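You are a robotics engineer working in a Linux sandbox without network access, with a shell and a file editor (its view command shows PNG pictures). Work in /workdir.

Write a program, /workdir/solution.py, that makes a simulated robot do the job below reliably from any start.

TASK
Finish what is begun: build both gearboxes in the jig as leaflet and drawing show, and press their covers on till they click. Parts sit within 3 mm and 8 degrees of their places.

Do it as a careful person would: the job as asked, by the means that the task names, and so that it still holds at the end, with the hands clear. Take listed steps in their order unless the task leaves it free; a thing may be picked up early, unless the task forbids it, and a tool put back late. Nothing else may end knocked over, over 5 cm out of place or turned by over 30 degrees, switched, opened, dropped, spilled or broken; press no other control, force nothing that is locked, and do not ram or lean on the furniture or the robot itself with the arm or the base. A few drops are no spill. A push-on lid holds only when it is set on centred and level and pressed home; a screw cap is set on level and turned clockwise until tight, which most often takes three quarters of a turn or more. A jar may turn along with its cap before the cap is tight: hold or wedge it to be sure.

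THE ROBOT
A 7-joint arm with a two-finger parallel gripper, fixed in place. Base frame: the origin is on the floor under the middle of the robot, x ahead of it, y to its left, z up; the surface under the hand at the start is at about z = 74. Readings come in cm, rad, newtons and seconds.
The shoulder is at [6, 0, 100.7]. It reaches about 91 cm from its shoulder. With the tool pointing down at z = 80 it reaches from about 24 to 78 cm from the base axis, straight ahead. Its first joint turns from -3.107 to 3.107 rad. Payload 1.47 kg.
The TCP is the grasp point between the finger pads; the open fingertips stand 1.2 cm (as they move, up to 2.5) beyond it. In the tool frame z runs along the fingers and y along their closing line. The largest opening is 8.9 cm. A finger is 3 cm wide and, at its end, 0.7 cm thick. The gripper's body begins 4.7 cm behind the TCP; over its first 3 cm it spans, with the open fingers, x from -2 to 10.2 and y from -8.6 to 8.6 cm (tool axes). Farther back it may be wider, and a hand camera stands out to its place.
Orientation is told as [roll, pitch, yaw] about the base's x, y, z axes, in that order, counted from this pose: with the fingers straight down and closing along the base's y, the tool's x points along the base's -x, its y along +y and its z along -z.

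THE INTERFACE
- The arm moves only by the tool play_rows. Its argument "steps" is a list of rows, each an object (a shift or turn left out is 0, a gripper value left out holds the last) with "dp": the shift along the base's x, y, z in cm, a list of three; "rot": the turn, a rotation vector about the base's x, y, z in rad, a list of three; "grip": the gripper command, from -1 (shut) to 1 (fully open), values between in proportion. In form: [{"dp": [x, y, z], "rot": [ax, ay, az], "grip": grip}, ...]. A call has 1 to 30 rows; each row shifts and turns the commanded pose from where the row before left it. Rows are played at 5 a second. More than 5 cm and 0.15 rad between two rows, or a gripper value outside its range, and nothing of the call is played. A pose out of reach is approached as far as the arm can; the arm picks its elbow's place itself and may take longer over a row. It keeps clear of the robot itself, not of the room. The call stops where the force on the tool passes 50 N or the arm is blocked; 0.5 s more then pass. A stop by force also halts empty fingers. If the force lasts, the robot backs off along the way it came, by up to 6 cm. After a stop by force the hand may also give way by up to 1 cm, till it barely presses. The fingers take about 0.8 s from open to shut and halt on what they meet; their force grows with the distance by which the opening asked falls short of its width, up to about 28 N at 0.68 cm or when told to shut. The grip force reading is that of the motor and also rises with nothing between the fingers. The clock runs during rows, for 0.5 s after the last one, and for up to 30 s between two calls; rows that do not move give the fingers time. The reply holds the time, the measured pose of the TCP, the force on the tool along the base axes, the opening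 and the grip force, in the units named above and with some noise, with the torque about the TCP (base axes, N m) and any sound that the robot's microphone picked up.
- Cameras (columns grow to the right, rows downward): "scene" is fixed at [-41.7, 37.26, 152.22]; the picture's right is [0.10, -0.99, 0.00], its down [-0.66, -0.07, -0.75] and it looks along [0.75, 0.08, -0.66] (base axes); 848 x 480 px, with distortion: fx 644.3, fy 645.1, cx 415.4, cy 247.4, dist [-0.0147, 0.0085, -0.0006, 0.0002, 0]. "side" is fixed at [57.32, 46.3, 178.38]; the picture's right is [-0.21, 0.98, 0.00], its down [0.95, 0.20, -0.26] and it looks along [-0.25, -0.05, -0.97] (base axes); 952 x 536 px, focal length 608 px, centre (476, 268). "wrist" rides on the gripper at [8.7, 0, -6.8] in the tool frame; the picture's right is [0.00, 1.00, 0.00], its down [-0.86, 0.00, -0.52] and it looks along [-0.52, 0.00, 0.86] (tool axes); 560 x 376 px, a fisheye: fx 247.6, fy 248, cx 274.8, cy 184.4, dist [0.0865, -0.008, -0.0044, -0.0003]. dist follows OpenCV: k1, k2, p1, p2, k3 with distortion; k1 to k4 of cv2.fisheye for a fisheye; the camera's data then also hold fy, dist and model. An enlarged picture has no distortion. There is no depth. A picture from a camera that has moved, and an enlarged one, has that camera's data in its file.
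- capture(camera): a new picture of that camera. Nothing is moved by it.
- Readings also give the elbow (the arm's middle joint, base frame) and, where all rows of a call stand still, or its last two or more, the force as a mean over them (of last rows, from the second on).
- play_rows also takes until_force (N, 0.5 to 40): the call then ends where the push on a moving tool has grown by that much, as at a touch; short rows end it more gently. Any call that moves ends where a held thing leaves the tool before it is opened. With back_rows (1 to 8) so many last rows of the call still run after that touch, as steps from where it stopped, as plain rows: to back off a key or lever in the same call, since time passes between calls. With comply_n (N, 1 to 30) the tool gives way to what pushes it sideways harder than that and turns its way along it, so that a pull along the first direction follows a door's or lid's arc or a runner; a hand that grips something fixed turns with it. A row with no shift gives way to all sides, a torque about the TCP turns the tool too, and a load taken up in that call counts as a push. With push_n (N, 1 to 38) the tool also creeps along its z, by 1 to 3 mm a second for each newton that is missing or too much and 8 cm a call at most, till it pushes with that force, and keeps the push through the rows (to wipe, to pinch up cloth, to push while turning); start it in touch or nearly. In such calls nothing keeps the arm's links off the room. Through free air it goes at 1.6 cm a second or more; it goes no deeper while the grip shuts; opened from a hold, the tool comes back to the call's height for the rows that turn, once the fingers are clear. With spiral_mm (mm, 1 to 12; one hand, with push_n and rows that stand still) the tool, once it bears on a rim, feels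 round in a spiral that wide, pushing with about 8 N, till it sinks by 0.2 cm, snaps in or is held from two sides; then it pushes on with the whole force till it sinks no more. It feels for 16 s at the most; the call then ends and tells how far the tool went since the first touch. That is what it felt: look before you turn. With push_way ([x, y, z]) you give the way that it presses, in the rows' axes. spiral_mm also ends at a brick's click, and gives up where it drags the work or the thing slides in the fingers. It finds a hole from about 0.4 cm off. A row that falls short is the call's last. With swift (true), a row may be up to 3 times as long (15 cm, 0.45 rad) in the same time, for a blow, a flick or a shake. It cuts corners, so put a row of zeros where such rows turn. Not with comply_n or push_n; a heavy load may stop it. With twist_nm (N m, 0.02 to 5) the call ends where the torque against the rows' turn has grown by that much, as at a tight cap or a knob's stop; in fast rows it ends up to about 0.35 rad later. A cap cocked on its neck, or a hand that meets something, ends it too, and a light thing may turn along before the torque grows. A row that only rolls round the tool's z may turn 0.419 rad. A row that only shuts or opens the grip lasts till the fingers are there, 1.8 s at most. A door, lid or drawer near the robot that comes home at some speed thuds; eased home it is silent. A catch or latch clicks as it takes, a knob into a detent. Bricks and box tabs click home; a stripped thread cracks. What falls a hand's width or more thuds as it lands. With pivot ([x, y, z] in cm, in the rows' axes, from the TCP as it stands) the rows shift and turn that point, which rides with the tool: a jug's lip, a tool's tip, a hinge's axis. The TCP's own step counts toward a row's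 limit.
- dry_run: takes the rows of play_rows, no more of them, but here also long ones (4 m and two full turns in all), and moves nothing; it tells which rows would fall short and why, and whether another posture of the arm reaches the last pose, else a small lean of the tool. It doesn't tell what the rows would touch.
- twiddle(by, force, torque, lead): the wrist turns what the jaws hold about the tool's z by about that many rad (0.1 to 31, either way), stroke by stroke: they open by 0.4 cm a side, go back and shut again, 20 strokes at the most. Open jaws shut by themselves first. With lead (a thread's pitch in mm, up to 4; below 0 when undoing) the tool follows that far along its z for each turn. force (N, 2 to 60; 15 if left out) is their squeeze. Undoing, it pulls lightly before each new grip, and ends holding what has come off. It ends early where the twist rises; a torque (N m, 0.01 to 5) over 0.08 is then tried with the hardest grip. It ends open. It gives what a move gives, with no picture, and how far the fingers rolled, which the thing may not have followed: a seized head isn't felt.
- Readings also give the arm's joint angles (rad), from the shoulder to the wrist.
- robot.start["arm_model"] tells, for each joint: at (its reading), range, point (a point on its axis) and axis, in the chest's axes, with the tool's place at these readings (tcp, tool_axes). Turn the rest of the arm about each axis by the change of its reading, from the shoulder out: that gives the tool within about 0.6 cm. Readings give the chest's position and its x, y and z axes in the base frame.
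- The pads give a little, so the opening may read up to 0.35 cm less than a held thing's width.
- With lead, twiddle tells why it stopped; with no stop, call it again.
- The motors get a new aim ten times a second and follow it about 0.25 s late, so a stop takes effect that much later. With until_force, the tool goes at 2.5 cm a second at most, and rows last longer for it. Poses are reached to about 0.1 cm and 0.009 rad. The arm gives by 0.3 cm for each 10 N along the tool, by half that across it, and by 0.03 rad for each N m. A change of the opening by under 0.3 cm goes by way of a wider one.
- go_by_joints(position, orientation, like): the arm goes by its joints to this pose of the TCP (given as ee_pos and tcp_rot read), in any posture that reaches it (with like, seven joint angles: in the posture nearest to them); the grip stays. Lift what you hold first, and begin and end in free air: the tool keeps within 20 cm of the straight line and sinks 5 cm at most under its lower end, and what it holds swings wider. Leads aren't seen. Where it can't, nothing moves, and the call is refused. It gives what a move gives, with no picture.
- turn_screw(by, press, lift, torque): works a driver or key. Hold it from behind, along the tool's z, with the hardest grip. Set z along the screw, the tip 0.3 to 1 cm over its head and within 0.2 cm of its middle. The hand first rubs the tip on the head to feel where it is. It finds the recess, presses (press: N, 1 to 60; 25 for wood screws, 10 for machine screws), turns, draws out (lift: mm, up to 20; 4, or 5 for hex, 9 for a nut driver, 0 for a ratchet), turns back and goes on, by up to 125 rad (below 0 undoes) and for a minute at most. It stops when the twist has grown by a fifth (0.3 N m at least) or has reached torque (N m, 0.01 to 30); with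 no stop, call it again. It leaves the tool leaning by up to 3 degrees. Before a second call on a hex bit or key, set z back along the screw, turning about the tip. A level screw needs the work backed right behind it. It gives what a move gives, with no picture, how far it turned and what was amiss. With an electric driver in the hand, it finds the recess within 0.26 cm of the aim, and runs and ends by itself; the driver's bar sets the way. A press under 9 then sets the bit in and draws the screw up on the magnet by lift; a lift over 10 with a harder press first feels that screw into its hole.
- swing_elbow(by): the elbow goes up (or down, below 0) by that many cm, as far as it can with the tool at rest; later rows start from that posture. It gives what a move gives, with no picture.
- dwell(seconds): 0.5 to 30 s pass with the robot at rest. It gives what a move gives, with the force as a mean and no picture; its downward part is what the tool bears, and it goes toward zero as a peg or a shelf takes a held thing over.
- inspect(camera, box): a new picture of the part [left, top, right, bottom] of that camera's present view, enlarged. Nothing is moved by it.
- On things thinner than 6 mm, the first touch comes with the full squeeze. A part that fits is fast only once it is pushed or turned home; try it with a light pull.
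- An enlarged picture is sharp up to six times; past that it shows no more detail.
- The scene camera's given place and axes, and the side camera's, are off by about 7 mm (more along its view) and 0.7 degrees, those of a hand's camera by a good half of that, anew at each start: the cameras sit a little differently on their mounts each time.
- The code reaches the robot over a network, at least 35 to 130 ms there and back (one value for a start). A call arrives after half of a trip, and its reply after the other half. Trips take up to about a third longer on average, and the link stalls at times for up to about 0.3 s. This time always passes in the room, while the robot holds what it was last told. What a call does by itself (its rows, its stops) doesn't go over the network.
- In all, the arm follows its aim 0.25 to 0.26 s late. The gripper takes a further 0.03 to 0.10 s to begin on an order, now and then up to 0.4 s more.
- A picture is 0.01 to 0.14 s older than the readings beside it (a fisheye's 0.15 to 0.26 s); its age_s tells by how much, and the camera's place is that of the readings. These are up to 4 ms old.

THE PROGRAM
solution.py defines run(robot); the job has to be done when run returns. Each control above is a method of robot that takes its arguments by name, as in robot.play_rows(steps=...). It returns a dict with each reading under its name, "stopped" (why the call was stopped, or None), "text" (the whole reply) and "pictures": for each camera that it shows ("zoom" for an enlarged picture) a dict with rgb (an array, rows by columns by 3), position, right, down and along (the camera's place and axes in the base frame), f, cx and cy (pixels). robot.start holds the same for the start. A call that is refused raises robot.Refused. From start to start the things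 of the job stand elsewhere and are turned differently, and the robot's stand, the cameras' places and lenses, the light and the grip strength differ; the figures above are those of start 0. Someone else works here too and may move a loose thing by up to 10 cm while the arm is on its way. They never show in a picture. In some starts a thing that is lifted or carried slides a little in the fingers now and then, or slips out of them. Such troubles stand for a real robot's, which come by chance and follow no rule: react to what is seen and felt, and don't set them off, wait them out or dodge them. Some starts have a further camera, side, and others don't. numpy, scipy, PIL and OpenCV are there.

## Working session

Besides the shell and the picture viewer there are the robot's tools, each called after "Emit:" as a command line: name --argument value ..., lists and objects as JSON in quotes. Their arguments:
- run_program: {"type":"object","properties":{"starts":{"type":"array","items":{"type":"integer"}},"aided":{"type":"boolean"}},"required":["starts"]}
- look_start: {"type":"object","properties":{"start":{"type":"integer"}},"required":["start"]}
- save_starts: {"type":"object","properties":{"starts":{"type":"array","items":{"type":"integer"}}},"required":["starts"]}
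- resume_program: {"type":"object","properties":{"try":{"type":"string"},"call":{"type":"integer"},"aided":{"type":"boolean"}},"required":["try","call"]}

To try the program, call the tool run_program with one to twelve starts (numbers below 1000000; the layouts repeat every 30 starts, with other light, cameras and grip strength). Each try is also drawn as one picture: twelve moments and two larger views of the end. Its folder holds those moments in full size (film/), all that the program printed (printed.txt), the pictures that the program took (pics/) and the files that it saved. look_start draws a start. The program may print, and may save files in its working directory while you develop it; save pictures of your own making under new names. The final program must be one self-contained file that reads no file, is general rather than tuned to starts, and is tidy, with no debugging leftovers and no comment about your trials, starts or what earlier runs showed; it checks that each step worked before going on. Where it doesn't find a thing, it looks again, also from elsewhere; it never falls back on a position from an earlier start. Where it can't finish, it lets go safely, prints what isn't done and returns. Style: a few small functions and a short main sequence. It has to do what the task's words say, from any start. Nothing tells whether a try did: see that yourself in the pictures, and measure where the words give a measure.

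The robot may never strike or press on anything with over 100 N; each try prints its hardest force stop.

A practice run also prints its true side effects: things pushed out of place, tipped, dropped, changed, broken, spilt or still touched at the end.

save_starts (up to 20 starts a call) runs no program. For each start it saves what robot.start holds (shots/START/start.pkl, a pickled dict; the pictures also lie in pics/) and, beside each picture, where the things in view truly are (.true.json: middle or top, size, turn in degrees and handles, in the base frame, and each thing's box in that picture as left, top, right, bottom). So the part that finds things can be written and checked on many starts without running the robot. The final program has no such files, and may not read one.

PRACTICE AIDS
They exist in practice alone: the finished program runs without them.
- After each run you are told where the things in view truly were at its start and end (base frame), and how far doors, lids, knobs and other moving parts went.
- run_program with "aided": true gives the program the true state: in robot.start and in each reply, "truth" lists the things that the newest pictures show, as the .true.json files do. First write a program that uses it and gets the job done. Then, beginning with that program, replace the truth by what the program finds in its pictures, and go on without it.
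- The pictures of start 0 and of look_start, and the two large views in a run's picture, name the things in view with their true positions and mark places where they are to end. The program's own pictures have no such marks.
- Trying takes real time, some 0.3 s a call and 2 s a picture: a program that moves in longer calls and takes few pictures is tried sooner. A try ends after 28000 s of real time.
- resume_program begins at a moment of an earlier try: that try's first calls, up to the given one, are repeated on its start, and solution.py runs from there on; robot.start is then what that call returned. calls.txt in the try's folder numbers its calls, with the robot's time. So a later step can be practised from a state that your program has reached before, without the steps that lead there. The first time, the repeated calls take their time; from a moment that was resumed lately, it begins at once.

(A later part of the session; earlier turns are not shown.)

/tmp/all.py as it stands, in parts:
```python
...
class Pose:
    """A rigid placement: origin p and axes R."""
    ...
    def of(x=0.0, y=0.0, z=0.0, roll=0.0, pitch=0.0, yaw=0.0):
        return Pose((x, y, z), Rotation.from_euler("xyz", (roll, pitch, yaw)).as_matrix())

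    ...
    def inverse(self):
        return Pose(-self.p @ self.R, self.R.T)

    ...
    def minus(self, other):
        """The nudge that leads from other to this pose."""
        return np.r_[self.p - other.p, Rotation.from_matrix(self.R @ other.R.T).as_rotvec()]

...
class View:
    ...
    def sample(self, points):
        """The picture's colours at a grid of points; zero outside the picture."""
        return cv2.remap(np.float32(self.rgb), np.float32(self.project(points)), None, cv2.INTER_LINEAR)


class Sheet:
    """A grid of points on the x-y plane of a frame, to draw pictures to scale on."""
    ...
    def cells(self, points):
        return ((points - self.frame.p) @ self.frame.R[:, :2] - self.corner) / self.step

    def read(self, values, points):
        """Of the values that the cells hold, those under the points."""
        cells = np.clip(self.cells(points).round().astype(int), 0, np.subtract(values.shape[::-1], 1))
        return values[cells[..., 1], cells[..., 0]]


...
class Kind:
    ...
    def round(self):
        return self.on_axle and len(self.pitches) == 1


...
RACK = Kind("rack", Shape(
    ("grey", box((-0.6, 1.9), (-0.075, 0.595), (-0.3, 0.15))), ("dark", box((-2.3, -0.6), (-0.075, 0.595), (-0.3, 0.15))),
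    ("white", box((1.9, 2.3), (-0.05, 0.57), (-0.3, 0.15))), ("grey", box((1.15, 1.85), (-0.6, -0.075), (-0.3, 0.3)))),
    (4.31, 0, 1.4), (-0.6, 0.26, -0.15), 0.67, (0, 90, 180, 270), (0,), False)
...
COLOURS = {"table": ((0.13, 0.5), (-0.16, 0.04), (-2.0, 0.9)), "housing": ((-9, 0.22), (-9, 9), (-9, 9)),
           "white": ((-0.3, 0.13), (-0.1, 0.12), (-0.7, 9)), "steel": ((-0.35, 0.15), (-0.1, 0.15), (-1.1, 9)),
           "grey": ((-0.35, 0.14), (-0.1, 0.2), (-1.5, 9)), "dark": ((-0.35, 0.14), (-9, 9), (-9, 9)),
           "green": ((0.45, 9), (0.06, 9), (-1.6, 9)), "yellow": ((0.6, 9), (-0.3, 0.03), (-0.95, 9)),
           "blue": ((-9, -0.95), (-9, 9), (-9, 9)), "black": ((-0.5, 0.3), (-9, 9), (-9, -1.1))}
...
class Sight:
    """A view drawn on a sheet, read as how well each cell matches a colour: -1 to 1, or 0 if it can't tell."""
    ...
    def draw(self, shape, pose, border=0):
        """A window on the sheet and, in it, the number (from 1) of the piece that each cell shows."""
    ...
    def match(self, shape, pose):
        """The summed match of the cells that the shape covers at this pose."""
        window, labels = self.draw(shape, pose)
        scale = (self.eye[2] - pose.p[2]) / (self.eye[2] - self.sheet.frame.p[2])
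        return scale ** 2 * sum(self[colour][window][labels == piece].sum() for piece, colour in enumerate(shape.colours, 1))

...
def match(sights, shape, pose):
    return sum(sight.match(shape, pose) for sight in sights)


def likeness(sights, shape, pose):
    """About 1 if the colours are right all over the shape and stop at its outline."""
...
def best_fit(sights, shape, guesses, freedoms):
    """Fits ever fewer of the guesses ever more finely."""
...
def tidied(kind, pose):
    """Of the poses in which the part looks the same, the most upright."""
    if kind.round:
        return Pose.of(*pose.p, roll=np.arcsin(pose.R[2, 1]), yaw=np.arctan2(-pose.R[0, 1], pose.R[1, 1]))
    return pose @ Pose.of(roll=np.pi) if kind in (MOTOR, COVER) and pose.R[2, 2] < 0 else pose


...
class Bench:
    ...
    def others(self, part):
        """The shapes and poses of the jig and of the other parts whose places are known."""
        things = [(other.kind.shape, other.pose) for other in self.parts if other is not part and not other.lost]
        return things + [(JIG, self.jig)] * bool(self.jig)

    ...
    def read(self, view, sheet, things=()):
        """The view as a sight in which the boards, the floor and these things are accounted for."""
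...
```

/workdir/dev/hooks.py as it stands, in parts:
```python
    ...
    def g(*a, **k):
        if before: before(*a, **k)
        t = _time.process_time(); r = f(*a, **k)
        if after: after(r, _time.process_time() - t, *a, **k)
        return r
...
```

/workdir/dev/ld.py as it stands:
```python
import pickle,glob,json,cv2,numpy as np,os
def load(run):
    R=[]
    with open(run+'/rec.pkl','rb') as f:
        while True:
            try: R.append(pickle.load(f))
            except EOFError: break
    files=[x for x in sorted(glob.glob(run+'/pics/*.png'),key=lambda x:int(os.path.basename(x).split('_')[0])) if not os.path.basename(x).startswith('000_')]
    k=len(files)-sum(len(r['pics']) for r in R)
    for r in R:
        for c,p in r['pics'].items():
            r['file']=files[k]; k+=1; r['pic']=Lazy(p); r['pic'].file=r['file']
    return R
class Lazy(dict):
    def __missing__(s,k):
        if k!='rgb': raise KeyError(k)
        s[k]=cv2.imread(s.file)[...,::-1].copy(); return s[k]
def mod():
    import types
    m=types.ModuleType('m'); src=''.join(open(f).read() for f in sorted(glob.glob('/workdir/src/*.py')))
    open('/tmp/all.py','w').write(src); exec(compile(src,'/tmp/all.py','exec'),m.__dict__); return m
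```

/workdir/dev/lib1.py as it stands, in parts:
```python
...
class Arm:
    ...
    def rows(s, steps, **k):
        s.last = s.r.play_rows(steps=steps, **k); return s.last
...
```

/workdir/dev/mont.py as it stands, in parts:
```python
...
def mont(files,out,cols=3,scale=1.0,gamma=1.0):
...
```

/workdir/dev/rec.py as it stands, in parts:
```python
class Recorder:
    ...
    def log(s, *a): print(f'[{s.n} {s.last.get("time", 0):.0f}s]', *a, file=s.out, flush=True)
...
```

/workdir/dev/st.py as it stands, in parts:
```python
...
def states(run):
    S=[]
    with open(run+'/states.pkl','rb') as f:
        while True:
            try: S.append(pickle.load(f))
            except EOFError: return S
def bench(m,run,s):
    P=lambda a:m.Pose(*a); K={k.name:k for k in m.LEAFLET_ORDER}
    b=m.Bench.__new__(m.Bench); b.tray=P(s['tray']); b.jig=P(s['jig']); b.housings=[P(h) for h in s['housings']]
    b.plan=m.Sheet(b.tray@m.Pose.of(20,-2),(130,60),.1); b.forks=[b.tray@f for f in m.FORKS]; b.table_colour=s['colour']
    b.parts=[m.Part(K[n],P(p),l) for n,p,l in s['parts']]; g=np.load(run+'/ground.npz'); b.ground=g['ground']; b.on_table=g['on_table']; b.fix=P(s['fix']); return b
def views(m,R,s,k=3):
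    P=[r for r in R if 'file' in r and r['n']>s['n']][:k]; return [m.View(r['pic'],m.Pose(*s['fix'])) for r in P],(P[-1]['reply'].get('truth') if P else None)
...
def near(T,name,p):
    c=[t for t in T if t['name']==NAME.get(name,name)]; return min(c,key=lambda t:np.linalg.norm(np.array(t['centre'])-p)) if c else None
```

View /workdir/v/a.jpg

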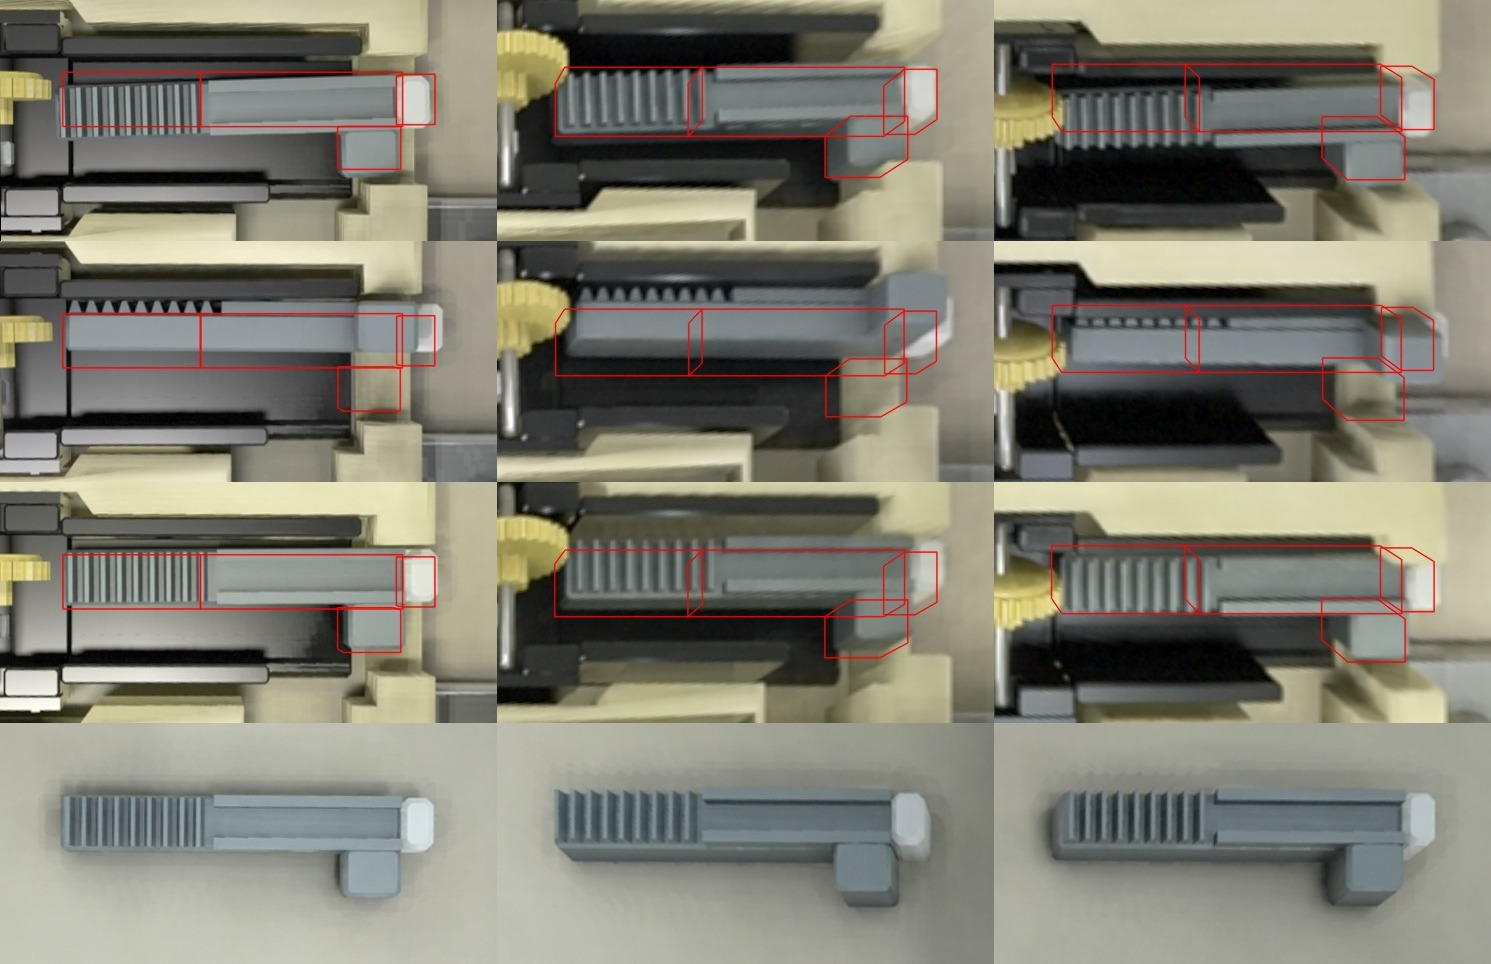

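```bash
cd /workdir && cat > dev/inh.py <<'E'
# all close-ups of parts in a housing, with truth
import sys; sys.path.insert(0,'/workdir/dev')
from st import *
def cases(m,runs,kinds=None):
    for run in runs:
        R=load(run); S=states(run)
        for i,s in enumerate(S):
            if s['kind']!='examine': continue
            b=bench(m,run,s); part=b.parts[s['part']]; g=m.Pose(*s['guess'])
            if kinds and part.kind.name[:4] not in kinds: continue
            n=[n for n,h in enumerate(b.housings) if (np.abs(h.inverse()(g.p)[:2])<(7,1.5)).all()]
            if not n: continue
            V,T=views(m,R,s)
            if len(V)<3 or not T: continue
            if i+1<len(S): b.housings=[m.Pose(*h) for h in S[i+1]['housings']]
            seat=b.housings[n[0]]@m.Pose(part.kind.seat); t=near(T,part.kind.name,seat.p)
            if not t or np.linalg.norm(t['centre']-seat.p)>2: continue
            ok=abs(t['centre'][2]-seat.p[2]+.1*(part.kind is m.PAWL))<.06 and (t['tilt'] in (0,1,90) or part.kind is m.PAWL) and not (part.kind is m.RACK and t['tilt'])
            reach=part.kind.shape.radius+1.7; sheet=m.Sheet(m.Pose(g.p,b.tray.R),(2*reach,2*reach),.03)
            yield dict(run=run,n=s['n'],b=b,part=part,guess=g,seat=seat,t=t,ok=ok,V=V,sheet=sheet,sights=[b.read(v,sheet,b.others(part)) for v in V])
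if __name__=='__main__':
    m=mod(); last=None
    for c in cases(m,sys.argv[2:],sys.argv[1].split(',')):
        k=c['part'].kind; S=c['sights']; seat=c['seat']
        if (c['run'],k,c['t']['centre'])==last: continue
        last=(c['run'],k,c['t']['centre'])
        lv=m.best_fit(S,k.shape,[seat],m.FLAT); fr=m.best_fit(S,k.shape,[lv],m.FREE); a,f=m.match(S,k.shape,lv),m.match(S,k.shape,fr)
        d=lambda p:(seat.inverse()@m.tidied(k,p)).minus(m.Pose())*[1,1,1,57,57,57]
        print(k.name[:4],'ok ' if c['ok'] else 'BAD',c['run'][9:],c['n'],f"z{c['t']['centre'][2]-74:.1f} t{c['t']['tilt']} ratio {a/f:.2f} like {m.likeness(S,k.shape,lv):.2f}",d(lv)[[0,1,5]],d(fr)[:5],flush=True)
E
(python dev/inh.py moto,rack runs/020_start{0,1,3,4,7,10,15,16,22} > /tmp/a.txt 2>&1 & python dev/inh.py "crow,stop,step,cam " runs/020_start{0,3,10,15,16} > /tmp/b.txt 2>&1; wait); sort /tmp/a.txt | cut -c1-130;  sort /tmp/b.txt | awk '{print $1,$2,$3,$4,$5,$6,$7,$8,$9,$10}' | awk '{k=$1" "$2; a[k]=a[k]" "$8"/"$10} END{for(k in a) print k,a[k]}' | sort
```

```text
moto BAD start0 138 z2.3 t16 ratio 0.90 like 0.45 [-0.17 -0.05  0.18] [ -0.04  -0.05   0.37  -5.14 -16.43]
moto BAD start10 86 z2.4 t23 ratio 0.86 like 0.50 [-0.08 -0.07 -1.62] [  0.09  -0.06   0.5  -17.22 -12.21]
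moto BAD start10 98 z2.4 t23 ratio 0.87 like 0.54 [-0.1  -0.07 -2.56] [  0.06  -0.08   0.47 -17.16 -12.57]
moto BAD start15 156 z2.3 t16 ratio 0.82 like 0.54 [-0.08  0.05  1.38] [  0.05   0.04   0.31   5.68 -17.11]
moto BAD start15 171 z2.3 t16 ratio 0.83 like 0.57 [-0.09  0.03  0.11] [  0.02   0.04   0.34  14.2  -16.44]
moto BAD start16 191 z2.3 t16 ratio 0.83 like 0.57 [-0.12  0.02 -0.05] [ -0.01   0.01   0.37  -3.44 -16.44]
moto BAD start16 236 z1.9 t6 ratio 0.97 like 0.54 [-0.06  0.02 -1.54] [-0.1   0.02  0.06 -5.74  5.78]
moto BAD start7 240 z2.3 t24 ratio 0.76 like 0.45 [-0.03  0.09  2.92] [  0.03   0.05   0.5    6.21 -13.81]
moto BAD start7 287 z2.2 t58 ratio 0.94 like 0.37 [ 0.09 -0.35  3.9 ] [ 0.05 -0.29  0.13 11.4  -0.84]
moto BAD start7 309 z2.2 t57 ratio 0.94 like 0.40 [ 0.05 -0.21  5.48] [ 0.04 -0.18  0.14 36.09  2.56]
moto BAD start7 333 z2.1 t81 ratio 0.86 like 0.36 [ 0.08  0.18 -0.94] [ 0.03  0.2   0.24 -3.92 -4.12]
moto BAD start7 97 z2.3 t16 ratio 0.79 like 0.48 [-0.1   0.    1.48] [  0.05  -0.02   0.33   6.63 -18.29]
moto ok  start0 158 z1.9 t0 ratio 0.99 like 0.56 [-0.1   0.08 -1.45] [-0.12  0.08 -0.03 -6.28  1.48]
moto ok  start0 89 z1.9 t0 ratio 0.98 like 0.54 [-0.13 -0.06 -0.12] [-0.1  -0.06 -0.05  6.95 -2.61]
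moto ok  start1 88 z1.9 t0 ratio 0.99 like 0.55 [-0.02 -0.12  0.86] [-0.04 -0.13 -0.04 -4.72  3.45]
moto ok  start10 145 z1.9 t0 ratio 0.99 like 0.63 [-0.05 -0.15 -0.17] [-0.04 -0.13 -0.04  4.29 -0.9 ]
moto ok  start10 223 z1.9 t0 ratio 0.99 like 0.64 [-0.13 -0.02  0.16] [-0.09 -0.03 -0.06  2.57 -2.22]
moto ok  start15 217 z1.9 t0 ratio 0.99 like 0.54 [-0.13  0.09 -0.16] [-0.11  0.08 -0.03 -6.64 -1.15]
moto ok  start15 237 z1.9 t0 ratio 0.99 like 0.54 [-0.11  0.1  -0.05] [-0.08  0.08 -0.05 -0.07 -1.97]
moto ok  start15 335 z1.9 t0 ratio 0.99 like 0.54 [-0.09  0.02  0.21] [-0.05  0.03 -0.04 -8.73 -2.15]
moto ok  start16 122 z1.9 t0 ratio 1.00 like 0.56 [-0.13 -0.    0.11] [-0.14 -0.   -0.01  0.74  0.18]
moto ok  start16 146 z1.9 t0 ratio 0.99 like 0.57 [-0.1  -0.    0.01] [-0.11 -0.   -0.05  3.64  0.43]
moto ok  start16 256 z1.9 t0 ratio 0.98 like 0.54 [-0.05 -0.05 -1.25] [-0.01 -0.04 -0.06 -4.72 -3.08]
moto ok  start22 159 z1.9 t0 ratio 0.98 like 0.55 [-0.06 -0.1  -0.26] [-0.02 -0.08 -0.05 -2.02 -2.42]
moto ok  start3 113 z1.9 t0 ratio 0.98 like 0.52 [0.02 0.06 0.11] [ 0.03  0.06  0.   -6.41 -2.06]
moto ok  start3 210 z1.9 t0 ratio 0.96 like 0.49 [ 0.03  0.1  -0.24] [ 0.06  0.08 -0.11 -7.3  -2.18]
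moto ok  start4 153 z1.9 t0 ratio 1.00 like 0.61 [-0.07 -0.09 -0.18] [-0.07 -0.09 -0.    0.04 -0.03]
moto ok  start7 160 z1.9 t0 ratio 0.97 like 0.54 [-0.16 -0.04  0.41] [-0.2  -0.04 -0.1  -3.93  1.89]
rack BAD start10 620 z1.7 t90 ratio 0.90 like 0.41 [0.22 0.14 4.42] [0.05 0.1  0.31 5.5  1.21]
rack ok  start0 754 z1.4 t0 ratio 0.92 like 0.51 [-0.02 -0.12  2.31] [-0.09 -0.16  0.25 11.61  4.31]
rack ok  start15 795 z1.4 t0 ratio 0.94 like 0.60 [0.06 0.03 1.75] [ 0.02  0.01  0.2  12.03  4.03]
rack ok  start15 830 z1.4 t0 ratio 0.94 like 0.58 [0.2  0.03 1.01] [0.15 0.03 0.11 9.06 0.45]
rack ok  start16 594 z1.4 t0 ratio 0.98 like 0.55 [ 0.08  0.07 -0.5 ] [0.01 0.07 0.12 2.06 0.43]
rack ok  start16 624 z1.4 t0 ratio 0.96 like 0.54 [0.03 0.04 0.76] [0.02 0.03 0.12 3.55 1.62]
rack ok  start3 688 z1.4 t0 ratio 0.98 like 0.60 [-0.    0.05  0.33] [-0.01  0.04  0.06  3.11  1.06]
rack ok  start3 777 z1.4 t0 ratio 0.97 like 0.59 [0.02 0.08 0.25] [-0.02  0.06  0.09  4.76  0.28]
cam BAD  0.71/0.39 0.65/0.36 0.73/0.44 0.68/0.40 0.79/0.49
cam ok  0.95/0.43 0.97/0.41 0.95/0.45 0.95/0.45 0.96/0.44 0.95/0.41 0.97/0.39 0.96/0.38 0.92/0.48 0.96/0.46
crow BAD  0.70/0.56 0.71/0.59 0.72/0.60 0.71/0.59 0.73/0.59 0.75/0.62 0.75/0.61 0.76/0.59 0.71/0.54 0.71/0.57
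crow ok  0.98/0.66 0.95/0.62 0.96/0.71 0.96/0.64 0.97/0.67 0.92/0.60 0.90/0.62 0.98/0.62 0.95/0.60 0.99/0.65 0.95/0.64
step ok  0.84/0.23 0.89/0.20 0.88/0.26 0.95/0.37 0.89/0.33 0.94/0.32 0.94/0.36 0.90/0.35 0.86/0.18 0.93/0.24 0.94/0.26 0.93/0.31 0.89/0.29
stop ok  0.90/0.59 0.89/0.58 0.92/0.63 0.88/0.62 0.91/0.64 0.84/0.56 0.88/0.63 0.87/0.54 0.92/0.58 0.93/0.61 0.90/0.59
```

```bash
cd /workdir && cat > dev/t_soft.py <<'E'
import sys; sys.path.insert(0,'/workdir/dev')
from inh import *
m=mod(); last=None; SOFT=[1.]
def get(self,colour):
    if colour not in self.maps:
        low,high=np.array(m.COLOURS[colour],np.float32).T
        mg=np.minimum(self.tones-low,high-self.tones)/m.COLOUR_BLUR
        mg[...,2]=np.maximum(mg[...,2],-SOFT[0])
        self.maps[colour]=np.clip(mg.min(2),-np.float32(self.seen),np.float32(self.free))
    return self.maps[colour]
m.Sight.__getitem__=get
m.RACK.shape.colours=('grey','grey','white','grey')
for c in cases(m,sys.argv[2:],sys.argv[1].split(',')):
    k=c['part'].kind; S=c['sights']; seat=c['seat']
    if (c['run'],k,c['t']['centre'])==last: continue
    last=(c['run'],k,c['t']['centre']); out=[]
    for SOFT[0] in (1,.4,.15):
        for s in S: s.maps={}
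        lv=m.best_fit(S,k.shape,[seat],m.FLAT); fr=m.best_fit(S,k.shape,[lv],m.FREE); a,f=m.match(S,k.shape,lv),m.match(S,k.shape,fr)
        d=(seat.inverse()@m.tidied(k,fr)).minus(m.Pose())*[1,1,1,57,57,57]; out.append(f"{a/f:.2f} l{m.likeness(S,k.shape,lv):.2f} z{d[2]:+.2f} r{d[3]:+3.0f}")
    print(k.name[:4],'ok ' if c['ok'] else 'BAD',c['run'][14:],c['n'],' | '.join(out),flush=True)
E
(python dev/t_soft.py rack,stop runs/020_start{0,3,10,15,16} > /tmp/a.txt 2>&1 & python dev/t_soft.py "step" runs/020_start{0,3,10,15,16} > /tmp/b.txt 2>&1; wait); sort /tmp/a.txt /tmp/b.txt
```

```text
rack BAD 10 620 2.54 l-0.08 z+0.35 r +1 | 2.88 l-0.05 z+0.36 r -1 | -0.27 l-0.03 z+0.28 r-87
rack ok  0 754 -1.45 l-0.02 z+0.23 r +3 | 0.76 l0.04 z+0.19 r +4 | 0.89 l0.07 z+0.12 r +5
rack ok  15 795 0.82 l0.06 z+0.10 r +1 | 0.92 l0.08 z+0.07 r +0 | 0.92 l0.08 z+0.06 r +1
rack ok  15 830 0.88 l0.10 z+0.10 r +3 | 0.91 l0.11 z+0.10 r +3 | 0.94 l0.12 z+0.08 r +2
rack ok  16 594 0.79 l0.06 z+0.15 r +6 | 0.90 l0.08 z+0.12 r +3 | 0.96 l0.10 z+0.07 r +2
rack ok  16 624 0.81 l0.07 z+0.14 r +4 | 0.92 l0.10 z+0.10 r +4 | 0.97 l0.12 z+0.10 r +4
rack ok  3 688 0.84 l0.03 z+0.08 r +2 | 0.96 l0.04 z+0.10 r +1 | 0.99 l0.04 z-0.00 r -0
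rack ok  3 777 0.86 l0.05 z+0.09 r +2 | 0.91 l0.06 z+0.08 r +5 | 0.93 l0.07 z+0.04 r +0
step ok  0 537 0.84 l0.23 z+0.15 r +3 | 0.93 l0.30 z+0.14 r -1 | 0.94 l0.33 z+0.12 r -2
step ok  0 558 1.16 l-0.23 z+0.16 r +2 | 1.00 l-0.11 z-0.00 r -0 | 1.04 l-0.06 z-0.05 r -2
step ok  0 590 1.12 l-0.18 z+0.12 r-15 | 1.11 l-0.12 z+0.14 r-13 | 1.36 l-0.07 z+0.05 r -6
step ok  10 452 1.17 l-0.13 z+0.11 r -5 | 1.26 l-0.09 z+0.08 r-11 | 1.18 l-0.05 z-0.00 r -7
step ok  10 509 1.27 l-0.17 z+0.24 r +0 | 1.33 l-0.10 z+0.26 r -6 | 1.22 l-0.05 z+0.20 r -3
step ok  15 575 1.29 l-0.17 z+0.13 r-18 | 1.44 l-0.12 z+0.09 r-17 | 1.49 l-0.08 z-0.01 r-17
step ok  15 627 1.19 l-0.13 z+0.15 r -9 | 1.20 l-0.11 z+0.06 r-17 | 1.23 l-0.06 z+0.06 r-17
step ok  15 648 1.31 l-0.16 z+0.14 r-16 | 1.23 l-0.12 z+0.02 r-21 | 1.29 l-0.07 z+0.03 r-17
step ok  16 432 1.06 l-0.23 z+0.08 r -5 | 1.23 l-0.15 z+0.14 r-15 | 1.01 l-0.05 z-0.01 r -1
step ok  16 452 1.07 l-0.21 z+0.11 r -0 | 1.17 l-0.13 z+0.11 r -9 | 1.01 l-0.06 z-0.03 r -1
step ok  16 489 1.08 l-0.19 z+0.10 r -3 | 1.21 l-0.12 z+0.12 r-11 | 1.11 l-0.05 z-0.16 r +0
step ok  3 444 1.18 l-0.17 z+0.07 r -1 | 1.26 l-0.11 z+0.13 r-17 | 1.17 l-0.07 z+0.02 r-14
step ok  3 476 1.22 l-0.19 z+0.15 r +1 | 1.12 l-0.13 z+0.13 r -1 | 1.04 l-0.05 z-0.04 r -9
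stop ok  0 472 0.90 l0.59 z+0.12 r +1 | 0.94 l0.66 z+0.12 r +1 | 0.96 l0.48 z+0.11 r +1
stop ok  0 504 1.30 l-0.17 z+0.11 r -0 | 1.26 l-0.09 z+0.15 r +4 | 1.39 l-0.05 z+0.14 r +4
stop ok  10 353 1.39 l-0.15 z+0.13 r +1 | 1.40 l-0.08 z+0.18 r +0 | 1.56 l-0.05 z+0.17 r +1
stop ok  10 399 1.42 l-0.15 z+0.14 r -1 | 1.37 l-0.07 z+0.16 r +0 | 1.44 l-0.03 z+0.13 r +2
stop ok  10 419 1.29 l-0.15 z+0.12 r +2 | 1.30 l-0.06 z+0.11 r -0 | 1.33 l-0.03 z+0.10 r -0
stop ok  15 463 1.47 l-0.17 z+0.21 r +2 | 1.52 l-0.09 z+0.20 r -3 | 1.50 l-0.05 z+0.21 r -3
stop ok  15 523 1.42 l-0.14 z+0.19 r -3 | 1.42 l-0.07 z+0.15 r +2 | 1.28 l-0.03 z+0.11 r -1
stop ok  16 370 1.33 l-0.18 z+0.14 r +1 | 1.36 l-0.08 z+0.09 r -0 | 1.43 l-0.04 z+0.11 r +1
stop ok  16 402 1.22 l-0.17 z+0.12 r -0 | 1.22 l-0.08 z+0.09 r +1 | 1.19 l-0.03 z+0.07 r +0
stop ok  3 360 1.16 l-0.14 z+0.09 r -0 | 1.20 l-0.07 z+0.06 r -1 | 1.21 l-0.03 z+0.06 r -0
stop ok  3 390 1.26 l-0.16 z+0.14 r +2 | 1.20 l-0.08 z+0.11 r +2 | 1.17 l-0.05 z+0.07 r +5
```

```bash
cd /workdir && echo "    SOFT[0]=1" >> dev/t_soft.py; (python dev/t_soft.py rack,stop runs/020_start{0,3,10,15,16} > /tmp/a.txt 2>&1 & python dev/t_soft.py "step" runs/020_start{0,3,10,15,16} > /tmp/b.txt 2>&1; wait); sort /tmp/a.txt /tmp/b.txt; cat dev/t_maps.py | head -20
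```

```text
rack BAD 10 620 0.84 l0.37 z+0.29 r+19 | 0.89 l0.40 z+0.31 r +5 | 0.90 l0.42 z+0.32 r+16
rack ok  0 754 0.90 l0.45 z+0.21 r+13 | 0.94 l0.51 z+0.17 r+12 | 0.94 l0.54 z+0.25 r+17
rack ok  15 795 0.93 l0.59 z+0.17 r +7 | 0.94 l0.60 z+0.18 r +7 | 0.95 l0.61 z+0.16 r+11
rack ok  15 830 0.94 l0.58 z+0.12 r+11 | 0.95 l0.59 z+0.10 r+15 | 0.95 l0.59 z+0.10 r+11
rack ok  16 594 0.95 l0.53 z+0.11 r +4 | 0.97 l0.55 z+0.09 r +4 | 0.97 l0.57 z+0.11 r +5
rack ok  16 624 0.94 l0.51 z+0.14 r +9 | 0.96 l0.54 z+0.11 r +5 | 0.96 l0.56 z+0.11 r +5
rack ok  3 688 0.98 l0.59 z+0.08 r +6 | 0.99 l0.60 z+0.07 r +3 | 0.99 l0.60 z+0.05 r +4
rack ok  3 777 0.96 l0.57 z+0.11 r +8 | 0.97 l0.59 z+0.13 r +8 | 0.97 l0.60 z+0.11 r +9
step ok  0 537 0.84 l0.23 z+0.15 r +3 | 0.93 l0.30 z+0.14 r -1 | 0.94 l0.33 z+0.12 r -2
step ok  0 558 0.89 l0.20 z+0.09 r -0 | 0.94 l0.27 z+0.13 r -3 | 0.90 l0.30 z+0.14 r-12
step ok  0 590 0.88 l0.26 z+0.17 r -8 | 0.91 l0.30 z+0.17 r-14 | 0.93 l0.34 z+0.16 r-14
step ok  10 452 0.95 l0.37 z+0.11 r -6 | 0.96 l0.41 z+0.11 r -4 | 0.96 l0.43 z+0.11 r -4
step ok  10 509 0.89 l0.33 z+0.12 r -1 | 0.95 l0.39 z+0.11 r -3 | 0.96 l0.43 z+0.18 r -3
step ok  15 575 0.94 l0.32 z+0.10 r -5 | 0.95 l0.37 z+0.13 r-10 | 0.97 l0.39 z+0.08 r -6
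step ok  15 627 0.94 l0.36 z+0.15 r -2 | 0.97 l0.40 z+0.09 r -2 | 0.95 l0.42 z+0.15 r-11
step ok  15 648 0.90 l0.35 z+0.20 r -8 | 0.92 l0.40 z+0.18 r-13 | 0.94 l0.43 z+0.20 r-15
step ok  16 432 0.86 l0.18 z+0.10 r -2 | 0.93 l0.27 z+0.12 r -6 | 0.95 l0.31 z+0.15 r -2
step ok  16 452 0.93 l0.24 z+0.03 r +1 | 0.97 l0.32 z+0.05 r -4 | 0.95 l0.36 z+0.12 r -5
step ok  16 489 0.94 l0.26 z+0.11 r -0 | 0.96 l0.33 z+0.11 r -2 | 0.96 l0.37 z+0.09 r -9
step ok  3 444 0.93 l0.31 z+0.06 r -0 | 0.96 l0.36 z+0.04 r -2 | 0.97 l0.40 z+0.07 r -4
step ok  3 476 0.89 l0.29 z+0.13 r +0 | 0.95 l0.35 z+0.10 r -1 | 0.97 l0.38 z+0.09 r -4
stop ok  0 472 0.90 l0.59 z+0.12 r +1 | 0.94 l0.66 z+0.12 r +1 | 0.96 l0.48 z+0.11 r +1
stop ok  0 504 0.89 l0.58 z+0.16 r +3 | 0.93 l0.54 z+0.09 r -2 | 0.94 l0.38 z+0.12 r +1
stop ok  10 353 0.92 l0.63 z+0.12 r +2 | 0.94 l0.68 z+0.14 r +1 | 0.94 l0.52 z+0.15 r +2
stop ok  10 399 0.88 l0.62 z+0.13 r +1 | 0.92 l0.63 z+0.12 r +2 | 0.94 l0.45 z+0.13 r -3
stop ok  10 419 0.91 l0.64 z+0.16 r +2 | 0.95 l0.61 z+0.11 r -2 | 0.96 l0.42 z+0.13 r +1
stop ok  15 463 0.84 l0.56 z+0.22 r +2 | 0.90 l0.59 z+0.18 r -1 | 0.92 l0.42 z+0.18 r -5
stop ok  15 523 0.88 l0.63 z+0.16 r +2 | 0.93 l0.56 z+0.15 r +1 | 0.94 l0.42 z+0.15 r +0
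stop ok  16 370 0.87 l0.54 z+0.11 r -1 | 0.93 l0.64 z+0.11 r -2 | 0.95 l0.51 z+0.12 r -1
stop ok  16 402 0.92 l0.58 z+0.11 r +0 | 0.96 l0.66 z+0.08 r -1 | 0.96 l0.47 z+0.06 r -3
stop ok  3 360 0.93 l0.61 z+0.09 r -3 | 0.97 l0.68 z+0.06 r -3 | 0.97 l0.51 z+0.08 r -4
stop ok  3 390 0.90 l0.59 z+0.11 r -1 | 0.94 l0.67 z+0.09 r -5 | 0.95 l0.48 z+0.11 r -2
import sys; sys.path.insert(0,'/workdir/dev')
from st import *
m=mod(); ims=[]; run=sys.argv[1]; R=load(run); ns=list(map(int,sys.argv[2:]))
for s in [s for s in states(run) if s['kind']=='examine' and s['n'] in ns]:
    b=bench(m,run,s); V,T=views(m,R,s); part=b.parts[s['part']]; g=m.Pose(*s['guess']); r=part.kind.shape.radius+1.7
    sh=m.Sheet(m.Pose(g.p,b.tray.R),(2*r,2*r),.03); S=[b.read(v,sh,b.others(part)) for v in V]
    for c in (part.kind.shape.colours[0],part.kind.shape.colours[-1]):
        for x in S: ims.append(cv2.cvtColor(((x[c][::-1]+1)*127).astype(np.uint8),cv2.COLOR_GRAY2BGR))
    print(s['n'],[round(x.match(part.kind.shape,g)) for x in S],m.likeness(S,part.kind.shape,g))
mont(ims,'v/a.jpg',6,1.1)
```

```bash
cd /workdir && cat > dev/t_maps2.py <<'E'
import sys; sys.path.insert(0,'/workdir/dev')
from inh import *
m=mod(); ims=[]
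for a in sys.argv[1:]:
    run,n,kind=a.split(':')
    for c in cases(m,['runs/'+run],[kind.ljust(4)]):
        if c['n']!=int(n): continue
        k=c['part'].kind; lv=m.best_fit(c['sights'],k.shape,[c['seat']],m.FLAT); sh=m.Sheet(c['seat'],(5.6,3),.0222)
        S=[c['b'].read(v,sh,c['b'].others(c['part'])) for v in c['V']]
        for mode in (0,1):
          for v,s in zip(c['V'],S):
            im=cv2.cvtColor(((s[k.shape.colours[0]]+1)*127).astype(np.uint8),cv2.COLOR_GRAY2BGR) if mode else (255*np.clip(v.sample(sh.points)/220,0,1)**.6).astype(np.uint8)[...,::-1].copy()
            if mode:
              for pc in k.shape.pieces:
                rays=lv(pc)-v.camera.p; cc=sh.cells(v.camera.p+rays*(sh.frame.p[2]-v.camera.p[2])/rays[:,2:]); cv2.polylines(im,[cv2.convexHull((cc*16).astype(np.int32))],True,(0,0,255),1,cv2.LINE_AA,4)
            ims.append(im[::-1])
        break
mont(ims,'v/a.jpg',6)
E
python dev/t_maps2.py 020_start0:754:rack 020_start10:620:rack 020_start15:795:rack 020_start15:463:stop 020_start0:537:step 020_start15:627:step 020_start7:160:moto
```

```text
(no output)
```

View /workdir/v/a.jpg

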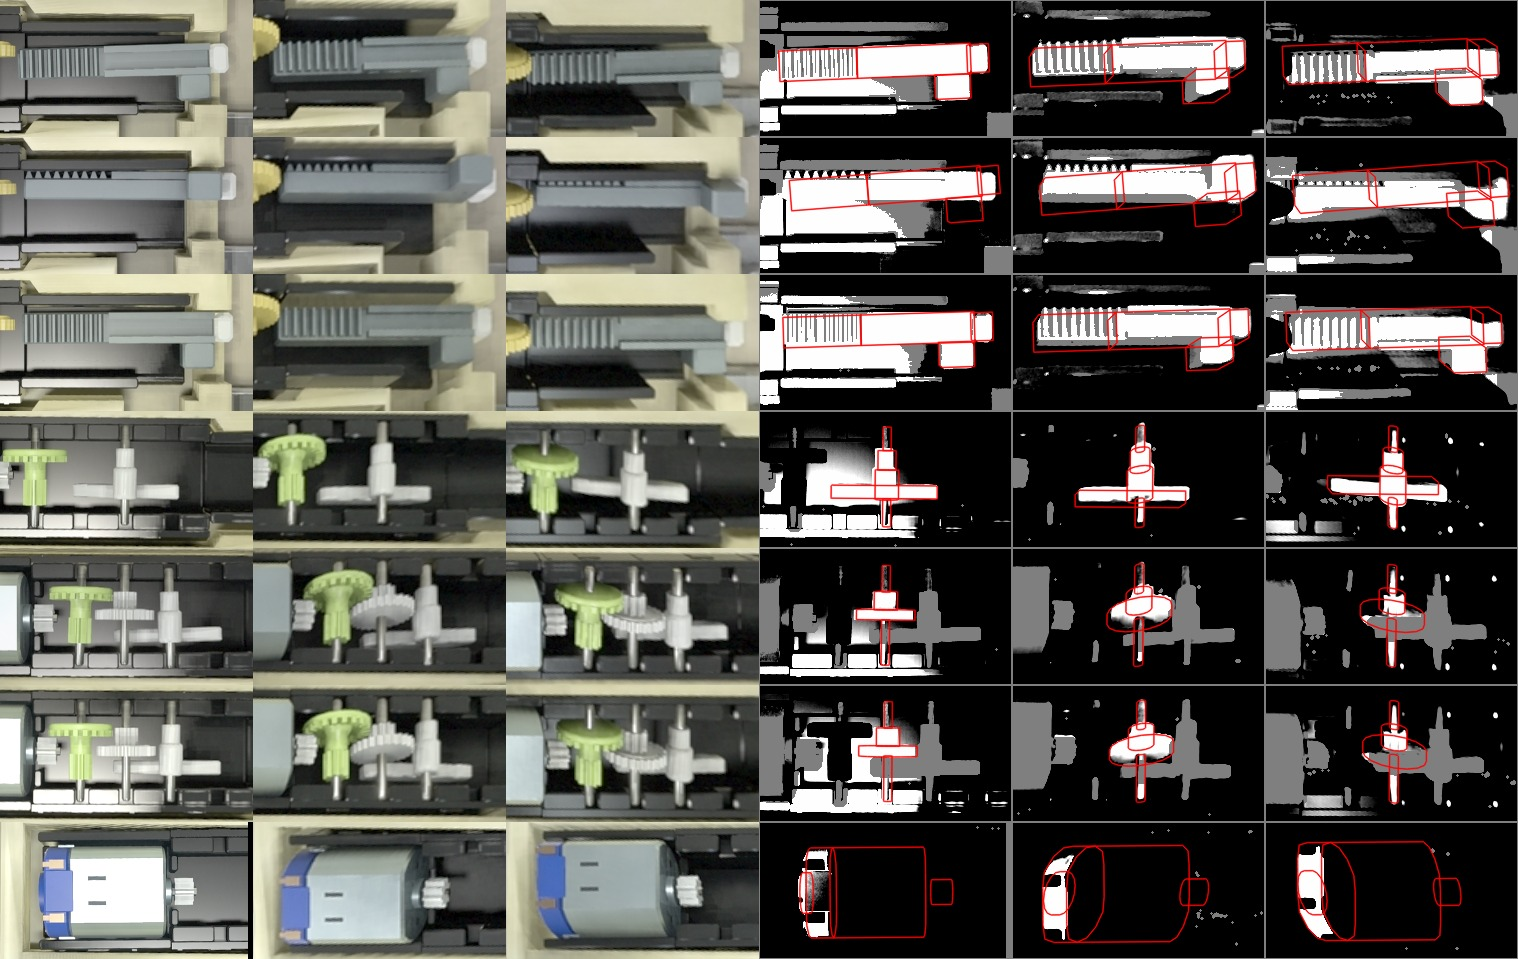

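```bash
cd /workdir && cat > dev/t_tone.py <<'E'
import sys; sys.path.insert(0,'/workdir/dev')
from inh import *
from scipy import ndimage
m=mod()
for c in cases(m,sys.argv[2:],sys.argv[1].split(',')):
    if not c['ok'] or c['n'] in range(760,840) and c['run'].endswith('t0'): continue
    k=c['part'].kind; lv=m.best_fit(c['sights'],k.shape,[c['seat']],m.FLAT); print(c['run'][9:],c['n'])
    for s in c['sights'][:2]:
        w,l=s.draw(k.shape,lv,25); t=cv2.GaussianBlur(s.tones,None,1)[w]; ins=ndimage.binary_erosion((l>0)&(l!=3),iterations=2)
        loc=c['seat'].inverse()(s.sheet.points[w]); out=~ndimage.binary_dilation(l,iterations=5)&(np.abs(loc[...,1])<.7)&(loc[...,0]<1)&(loc[...,0]>-2)
        q=lambda a:' '.join(str(np.percentile(a[:,i],[5,50,95]).round(2)) for i in range(3))
        print('   in',q(t[ins]),' out',q(t[out]))
E
python dev/t_tone.py rack runs/020_start{0,3,15,16}
```

```text
start0 754
   in [-0.08 -0.06 -0.04] [0.04 0.06 0.08] [-1.02 -0.48 -0.3 ]  out [-0.01  0.01  0.04] [-0.03 -0.02 -0.  ] [-2.97 -1.08 -0.52]
   in [-0.1  -0.08  0.03] [0.06 0.09 0.12] [-2.01 -0.79 -0.46]  out [-0.13  0.01  0.06] [0.01 0.03 0.1 ] [-3.15 -1.65 -1.61]
start3 688
   in [-0.1  -0.07 -0.06] [0.05 0.07 0.09] [-0.89 -0.47 -0.25]  out [-0.06 -0.01  0.03] [-0.02  0.    0.07] [-3.17 -1.72 -0.49]
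   in [-0.12 -0.07  0.1 ] [0.05 0.08 0.12] [-1.29 -0.67 -0.39]  out [-0.12 -0.03  0.02] [0.02 0.06 0.14] [-2.71 -2.28 -1.58]
start3 777
   in [-0.1  -0.07 -0.06] [0.05 0.07 0.09] [-0.95 -0.51 -0.33]  out [-0.07 -0.01  0.01] [-0.03 -0.01  0.05] [-3.08 -1.56 -0.27]
   in [-0.14 -0.09 -0.  ] [0.06 0.09 0.13] [-1.4  -0.7  -0.41]  out [-0.14 -0.04  0.02] [0.02 0.07 0.14] [-2.74 -2.43 -1.61]
start15 795
   in [-0.07 -0.05 -0.03] [0.03 0.05 0.07] [-0.79 -0.34 -0.18]  out [-0.01  0.01  0.07] [-0.04 -0.03  0.04] [-3.21 -0.68 -0.03]
   in [-0.09 -0.06  0.11] [0.05 0.08 0.11] [-1.91 -0.76 -0.48]  out [-0.05  0.02  0.11] [0.01 0.04 0.1 ] [-2.71 -2.03 -1.67]
start15 830
   in [-0.07 -0.06 -0.04] [0.03 0.05 0.07] [-0.69 -0.27 -0.12]  out [-0.    0.01  0.08] [-0.04 -0.03  0.04] [-2.98 -0.38  0.21]
   in [-0.09 -0.06  0.11] [0.06 0.08 0.11] [-1.49 -0.73 -0.47]  out [-0.06  0.02  0.09] [-0.    0.04  0.1 ] [-2.71 -2.28 -1.7 ]
start16 594
   in [-0.09 -0.07 -0.05] [0.05 0.07 0.09] [-1.09 -0.61 -0.39]  out [-0.03  0.    0.02] [-0.02 -0.01  0.04] [-2.93 -1.28 -0.72]
   in [-0.12 -0.08 -0.01] [0.06 0.09 0.12] [-1.63 -0.83 -0.5 ]  out [-0.1  -0.    0.06] [0.   0.04 0.11] [-2.7  -2.13 -1.61]
start16 624
   in [-0.09 -0.07 -0.05] [0.05 0.06 0.09] [-0.84 -0.42 -0.23]  out [-0.02  0.    0.04] [-0.02 -0.01  0.04] [-2.61 -1.07 -0.45]
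   in [-0.12 -0.08 -0.01] [0.06 0.09 0.13] [-1.61 -0.77 -0.47]  out [-0.1  -0.01  0.05] [0.01 0.05 0.11] [-2.68 -1.99 -1.57]
```

```bash
cd /workdir && cat > dev/t_v2.py <<'E'
import sys; sys.path.insert(0,'/workdir/dev')
from st import *
from scipy import ndimage
m=mod()
def across(views,h,edges):
    shifts=np.arange(-.14,.141,.005); c=0
    E=np.outer((1,-1),edges).ravel()
    for v in views:
        sh=m.Sheet(h@m.Pose.of(-.3,0,2),(4.4,3.2),.01); im=np.log(v.sample(sh.points).mean(2)+8)
        sl=np.sqrt(np.abs(ndimage.gaussian_filter(im,(1.5,5),order=(1,0)))).mean(1)
        c=c+np.interp(np.add.outer(shifts,E),np.linspace(-1.6,1.6,len(sl)),sl).sum(1)
    return shifts[c.argmax()]
for run in sys.argv[1:]:
    R=load(run); S=states(run); rows={0:[],1:[]}
    for i,s in enumerate(S[:-1]):
        if s['kind']!='examine': continue
        b=bench(m,run,s); n=[n for n,h in enumerate(b.housings) if (np.abs(h.inverse()(s['guess'][0])[:2])<(7,1.5)).all()]
        if not n or b.parts[s['part']].kind in (m.COVER,m.RACK): continue
        V,T=views(m,R,s); h=m.Pose(*S[i+1]['housings'][n[0]]); t=near(T,'housing half',h.p+[0,0,1.4]); J=m.Pose(b.jig.p,b.tray.R).inverse(); v=J(h.p)[1]
        rows[n[0]].append([J(t['centre'])[1],v]+[v+across(V,h,e) for e in ((.8,),(1.15,),(1.3,),(.8,1.15,1.3))])
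    for n in rows:
        if rows[n]: a=np.array(rows[n]); print(run[9:],n,'err',(a[:,1:]-a[:,:1]).mean(0),'sd',(a[:,1:]-a[:,:1]).std(0)); 
        if '020_start10' in run: print(np.array(rows[n]).T)
E
python dev/t_v2.py runs/020_start{0,3,10,15,16,7}
```

```text
start0 0 err [-0.07 -0.06 -0.13 -0.08 -0.07] sd [0.01 0.01 0.08 0.02 0.02]
start0 1 err [-0.07 -0.09 -0.07 -0.07 -0.09] sd [0.04 0.03 0.05 0.05 0.03]
start3 0 err [0.08 0.08 0.09 0.1  0.09] sd [0.01 0.01 0.01 0.04 0.01]
start3 1 err [-0.    0.03 -0.08  0.01  0.03] sd [0.05 0.03 0.08 0.06 0.04]
start10 0 err [-0.07 -0.09 -0.06 -0.06 -0.08] sd [0.04 0.03 0.04 0.05 0.03]
[[2.43 2.57 2.43 2.43 2.29 2.29 2.29 2.36 2.36]
 [2.38 2.44 2.34 2.35 2.26 2.25 2.26 2.26 2.25]
 [2.39 2.44 2.33 2.34 2.23 2.21 2.23 2.24 2.24]
 [2.41 2.58 2.33 2.35 2.23 2.22 2.25 2.26 2.25]
 [2.43 2.44 2.42 2.42 2.23 2.23 2.24 2.24 2.24]
 [2.4  2.44 2.33 2.34 2.23 2.22 2.23 2.24 2.24]]
start10 1 err [-0.07 -0.07 -0.09 -0.03 -0.07] sd [0.03 0.03 0.05 0.04 0.03]
[[-2.1  -2.1  -2.1  -2.1  -2.03 -2.03]
 [-2.14 -2.14 -2.15 -2.15 -2.13 -2.14]
 [-2.15 -2.15 -2.14 -2.14 -2.13 -2.15]
 [-2.14 -2.16 -2.29 -2.13 -2.13 -2.14]
 [-2.16 -2.17 -2.15 -2.15 -1.99 -2.  ]
 [-2.15 -2.16 -2.15 -2.15 -2.14 -2.14]]
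start15 0 err [-0.02  0.03  0.01 -0.01  0.02] sd [0.01 0.01 0.08 0.07 0.01]
start15 1 err [ 0.    0.03 -0.01 -0.06  0.03] sd [0.01 0.02 0.06 0.06 0.02]
start16 0 err [0.03 0.07 0.07 0.06 0.07] sd [0.04 0.03 0.02 0.03 0.03]
start16 1 err [0.09 0.12 0.15 0.12 0.11] sd [0.02 0.01 0.05 0.05 0.01]
start7 0 err [-0.06 -0.06 -0.06 -0.06 -0.06] sd [0.02 0.03 0.03 0.03 0.03]
```

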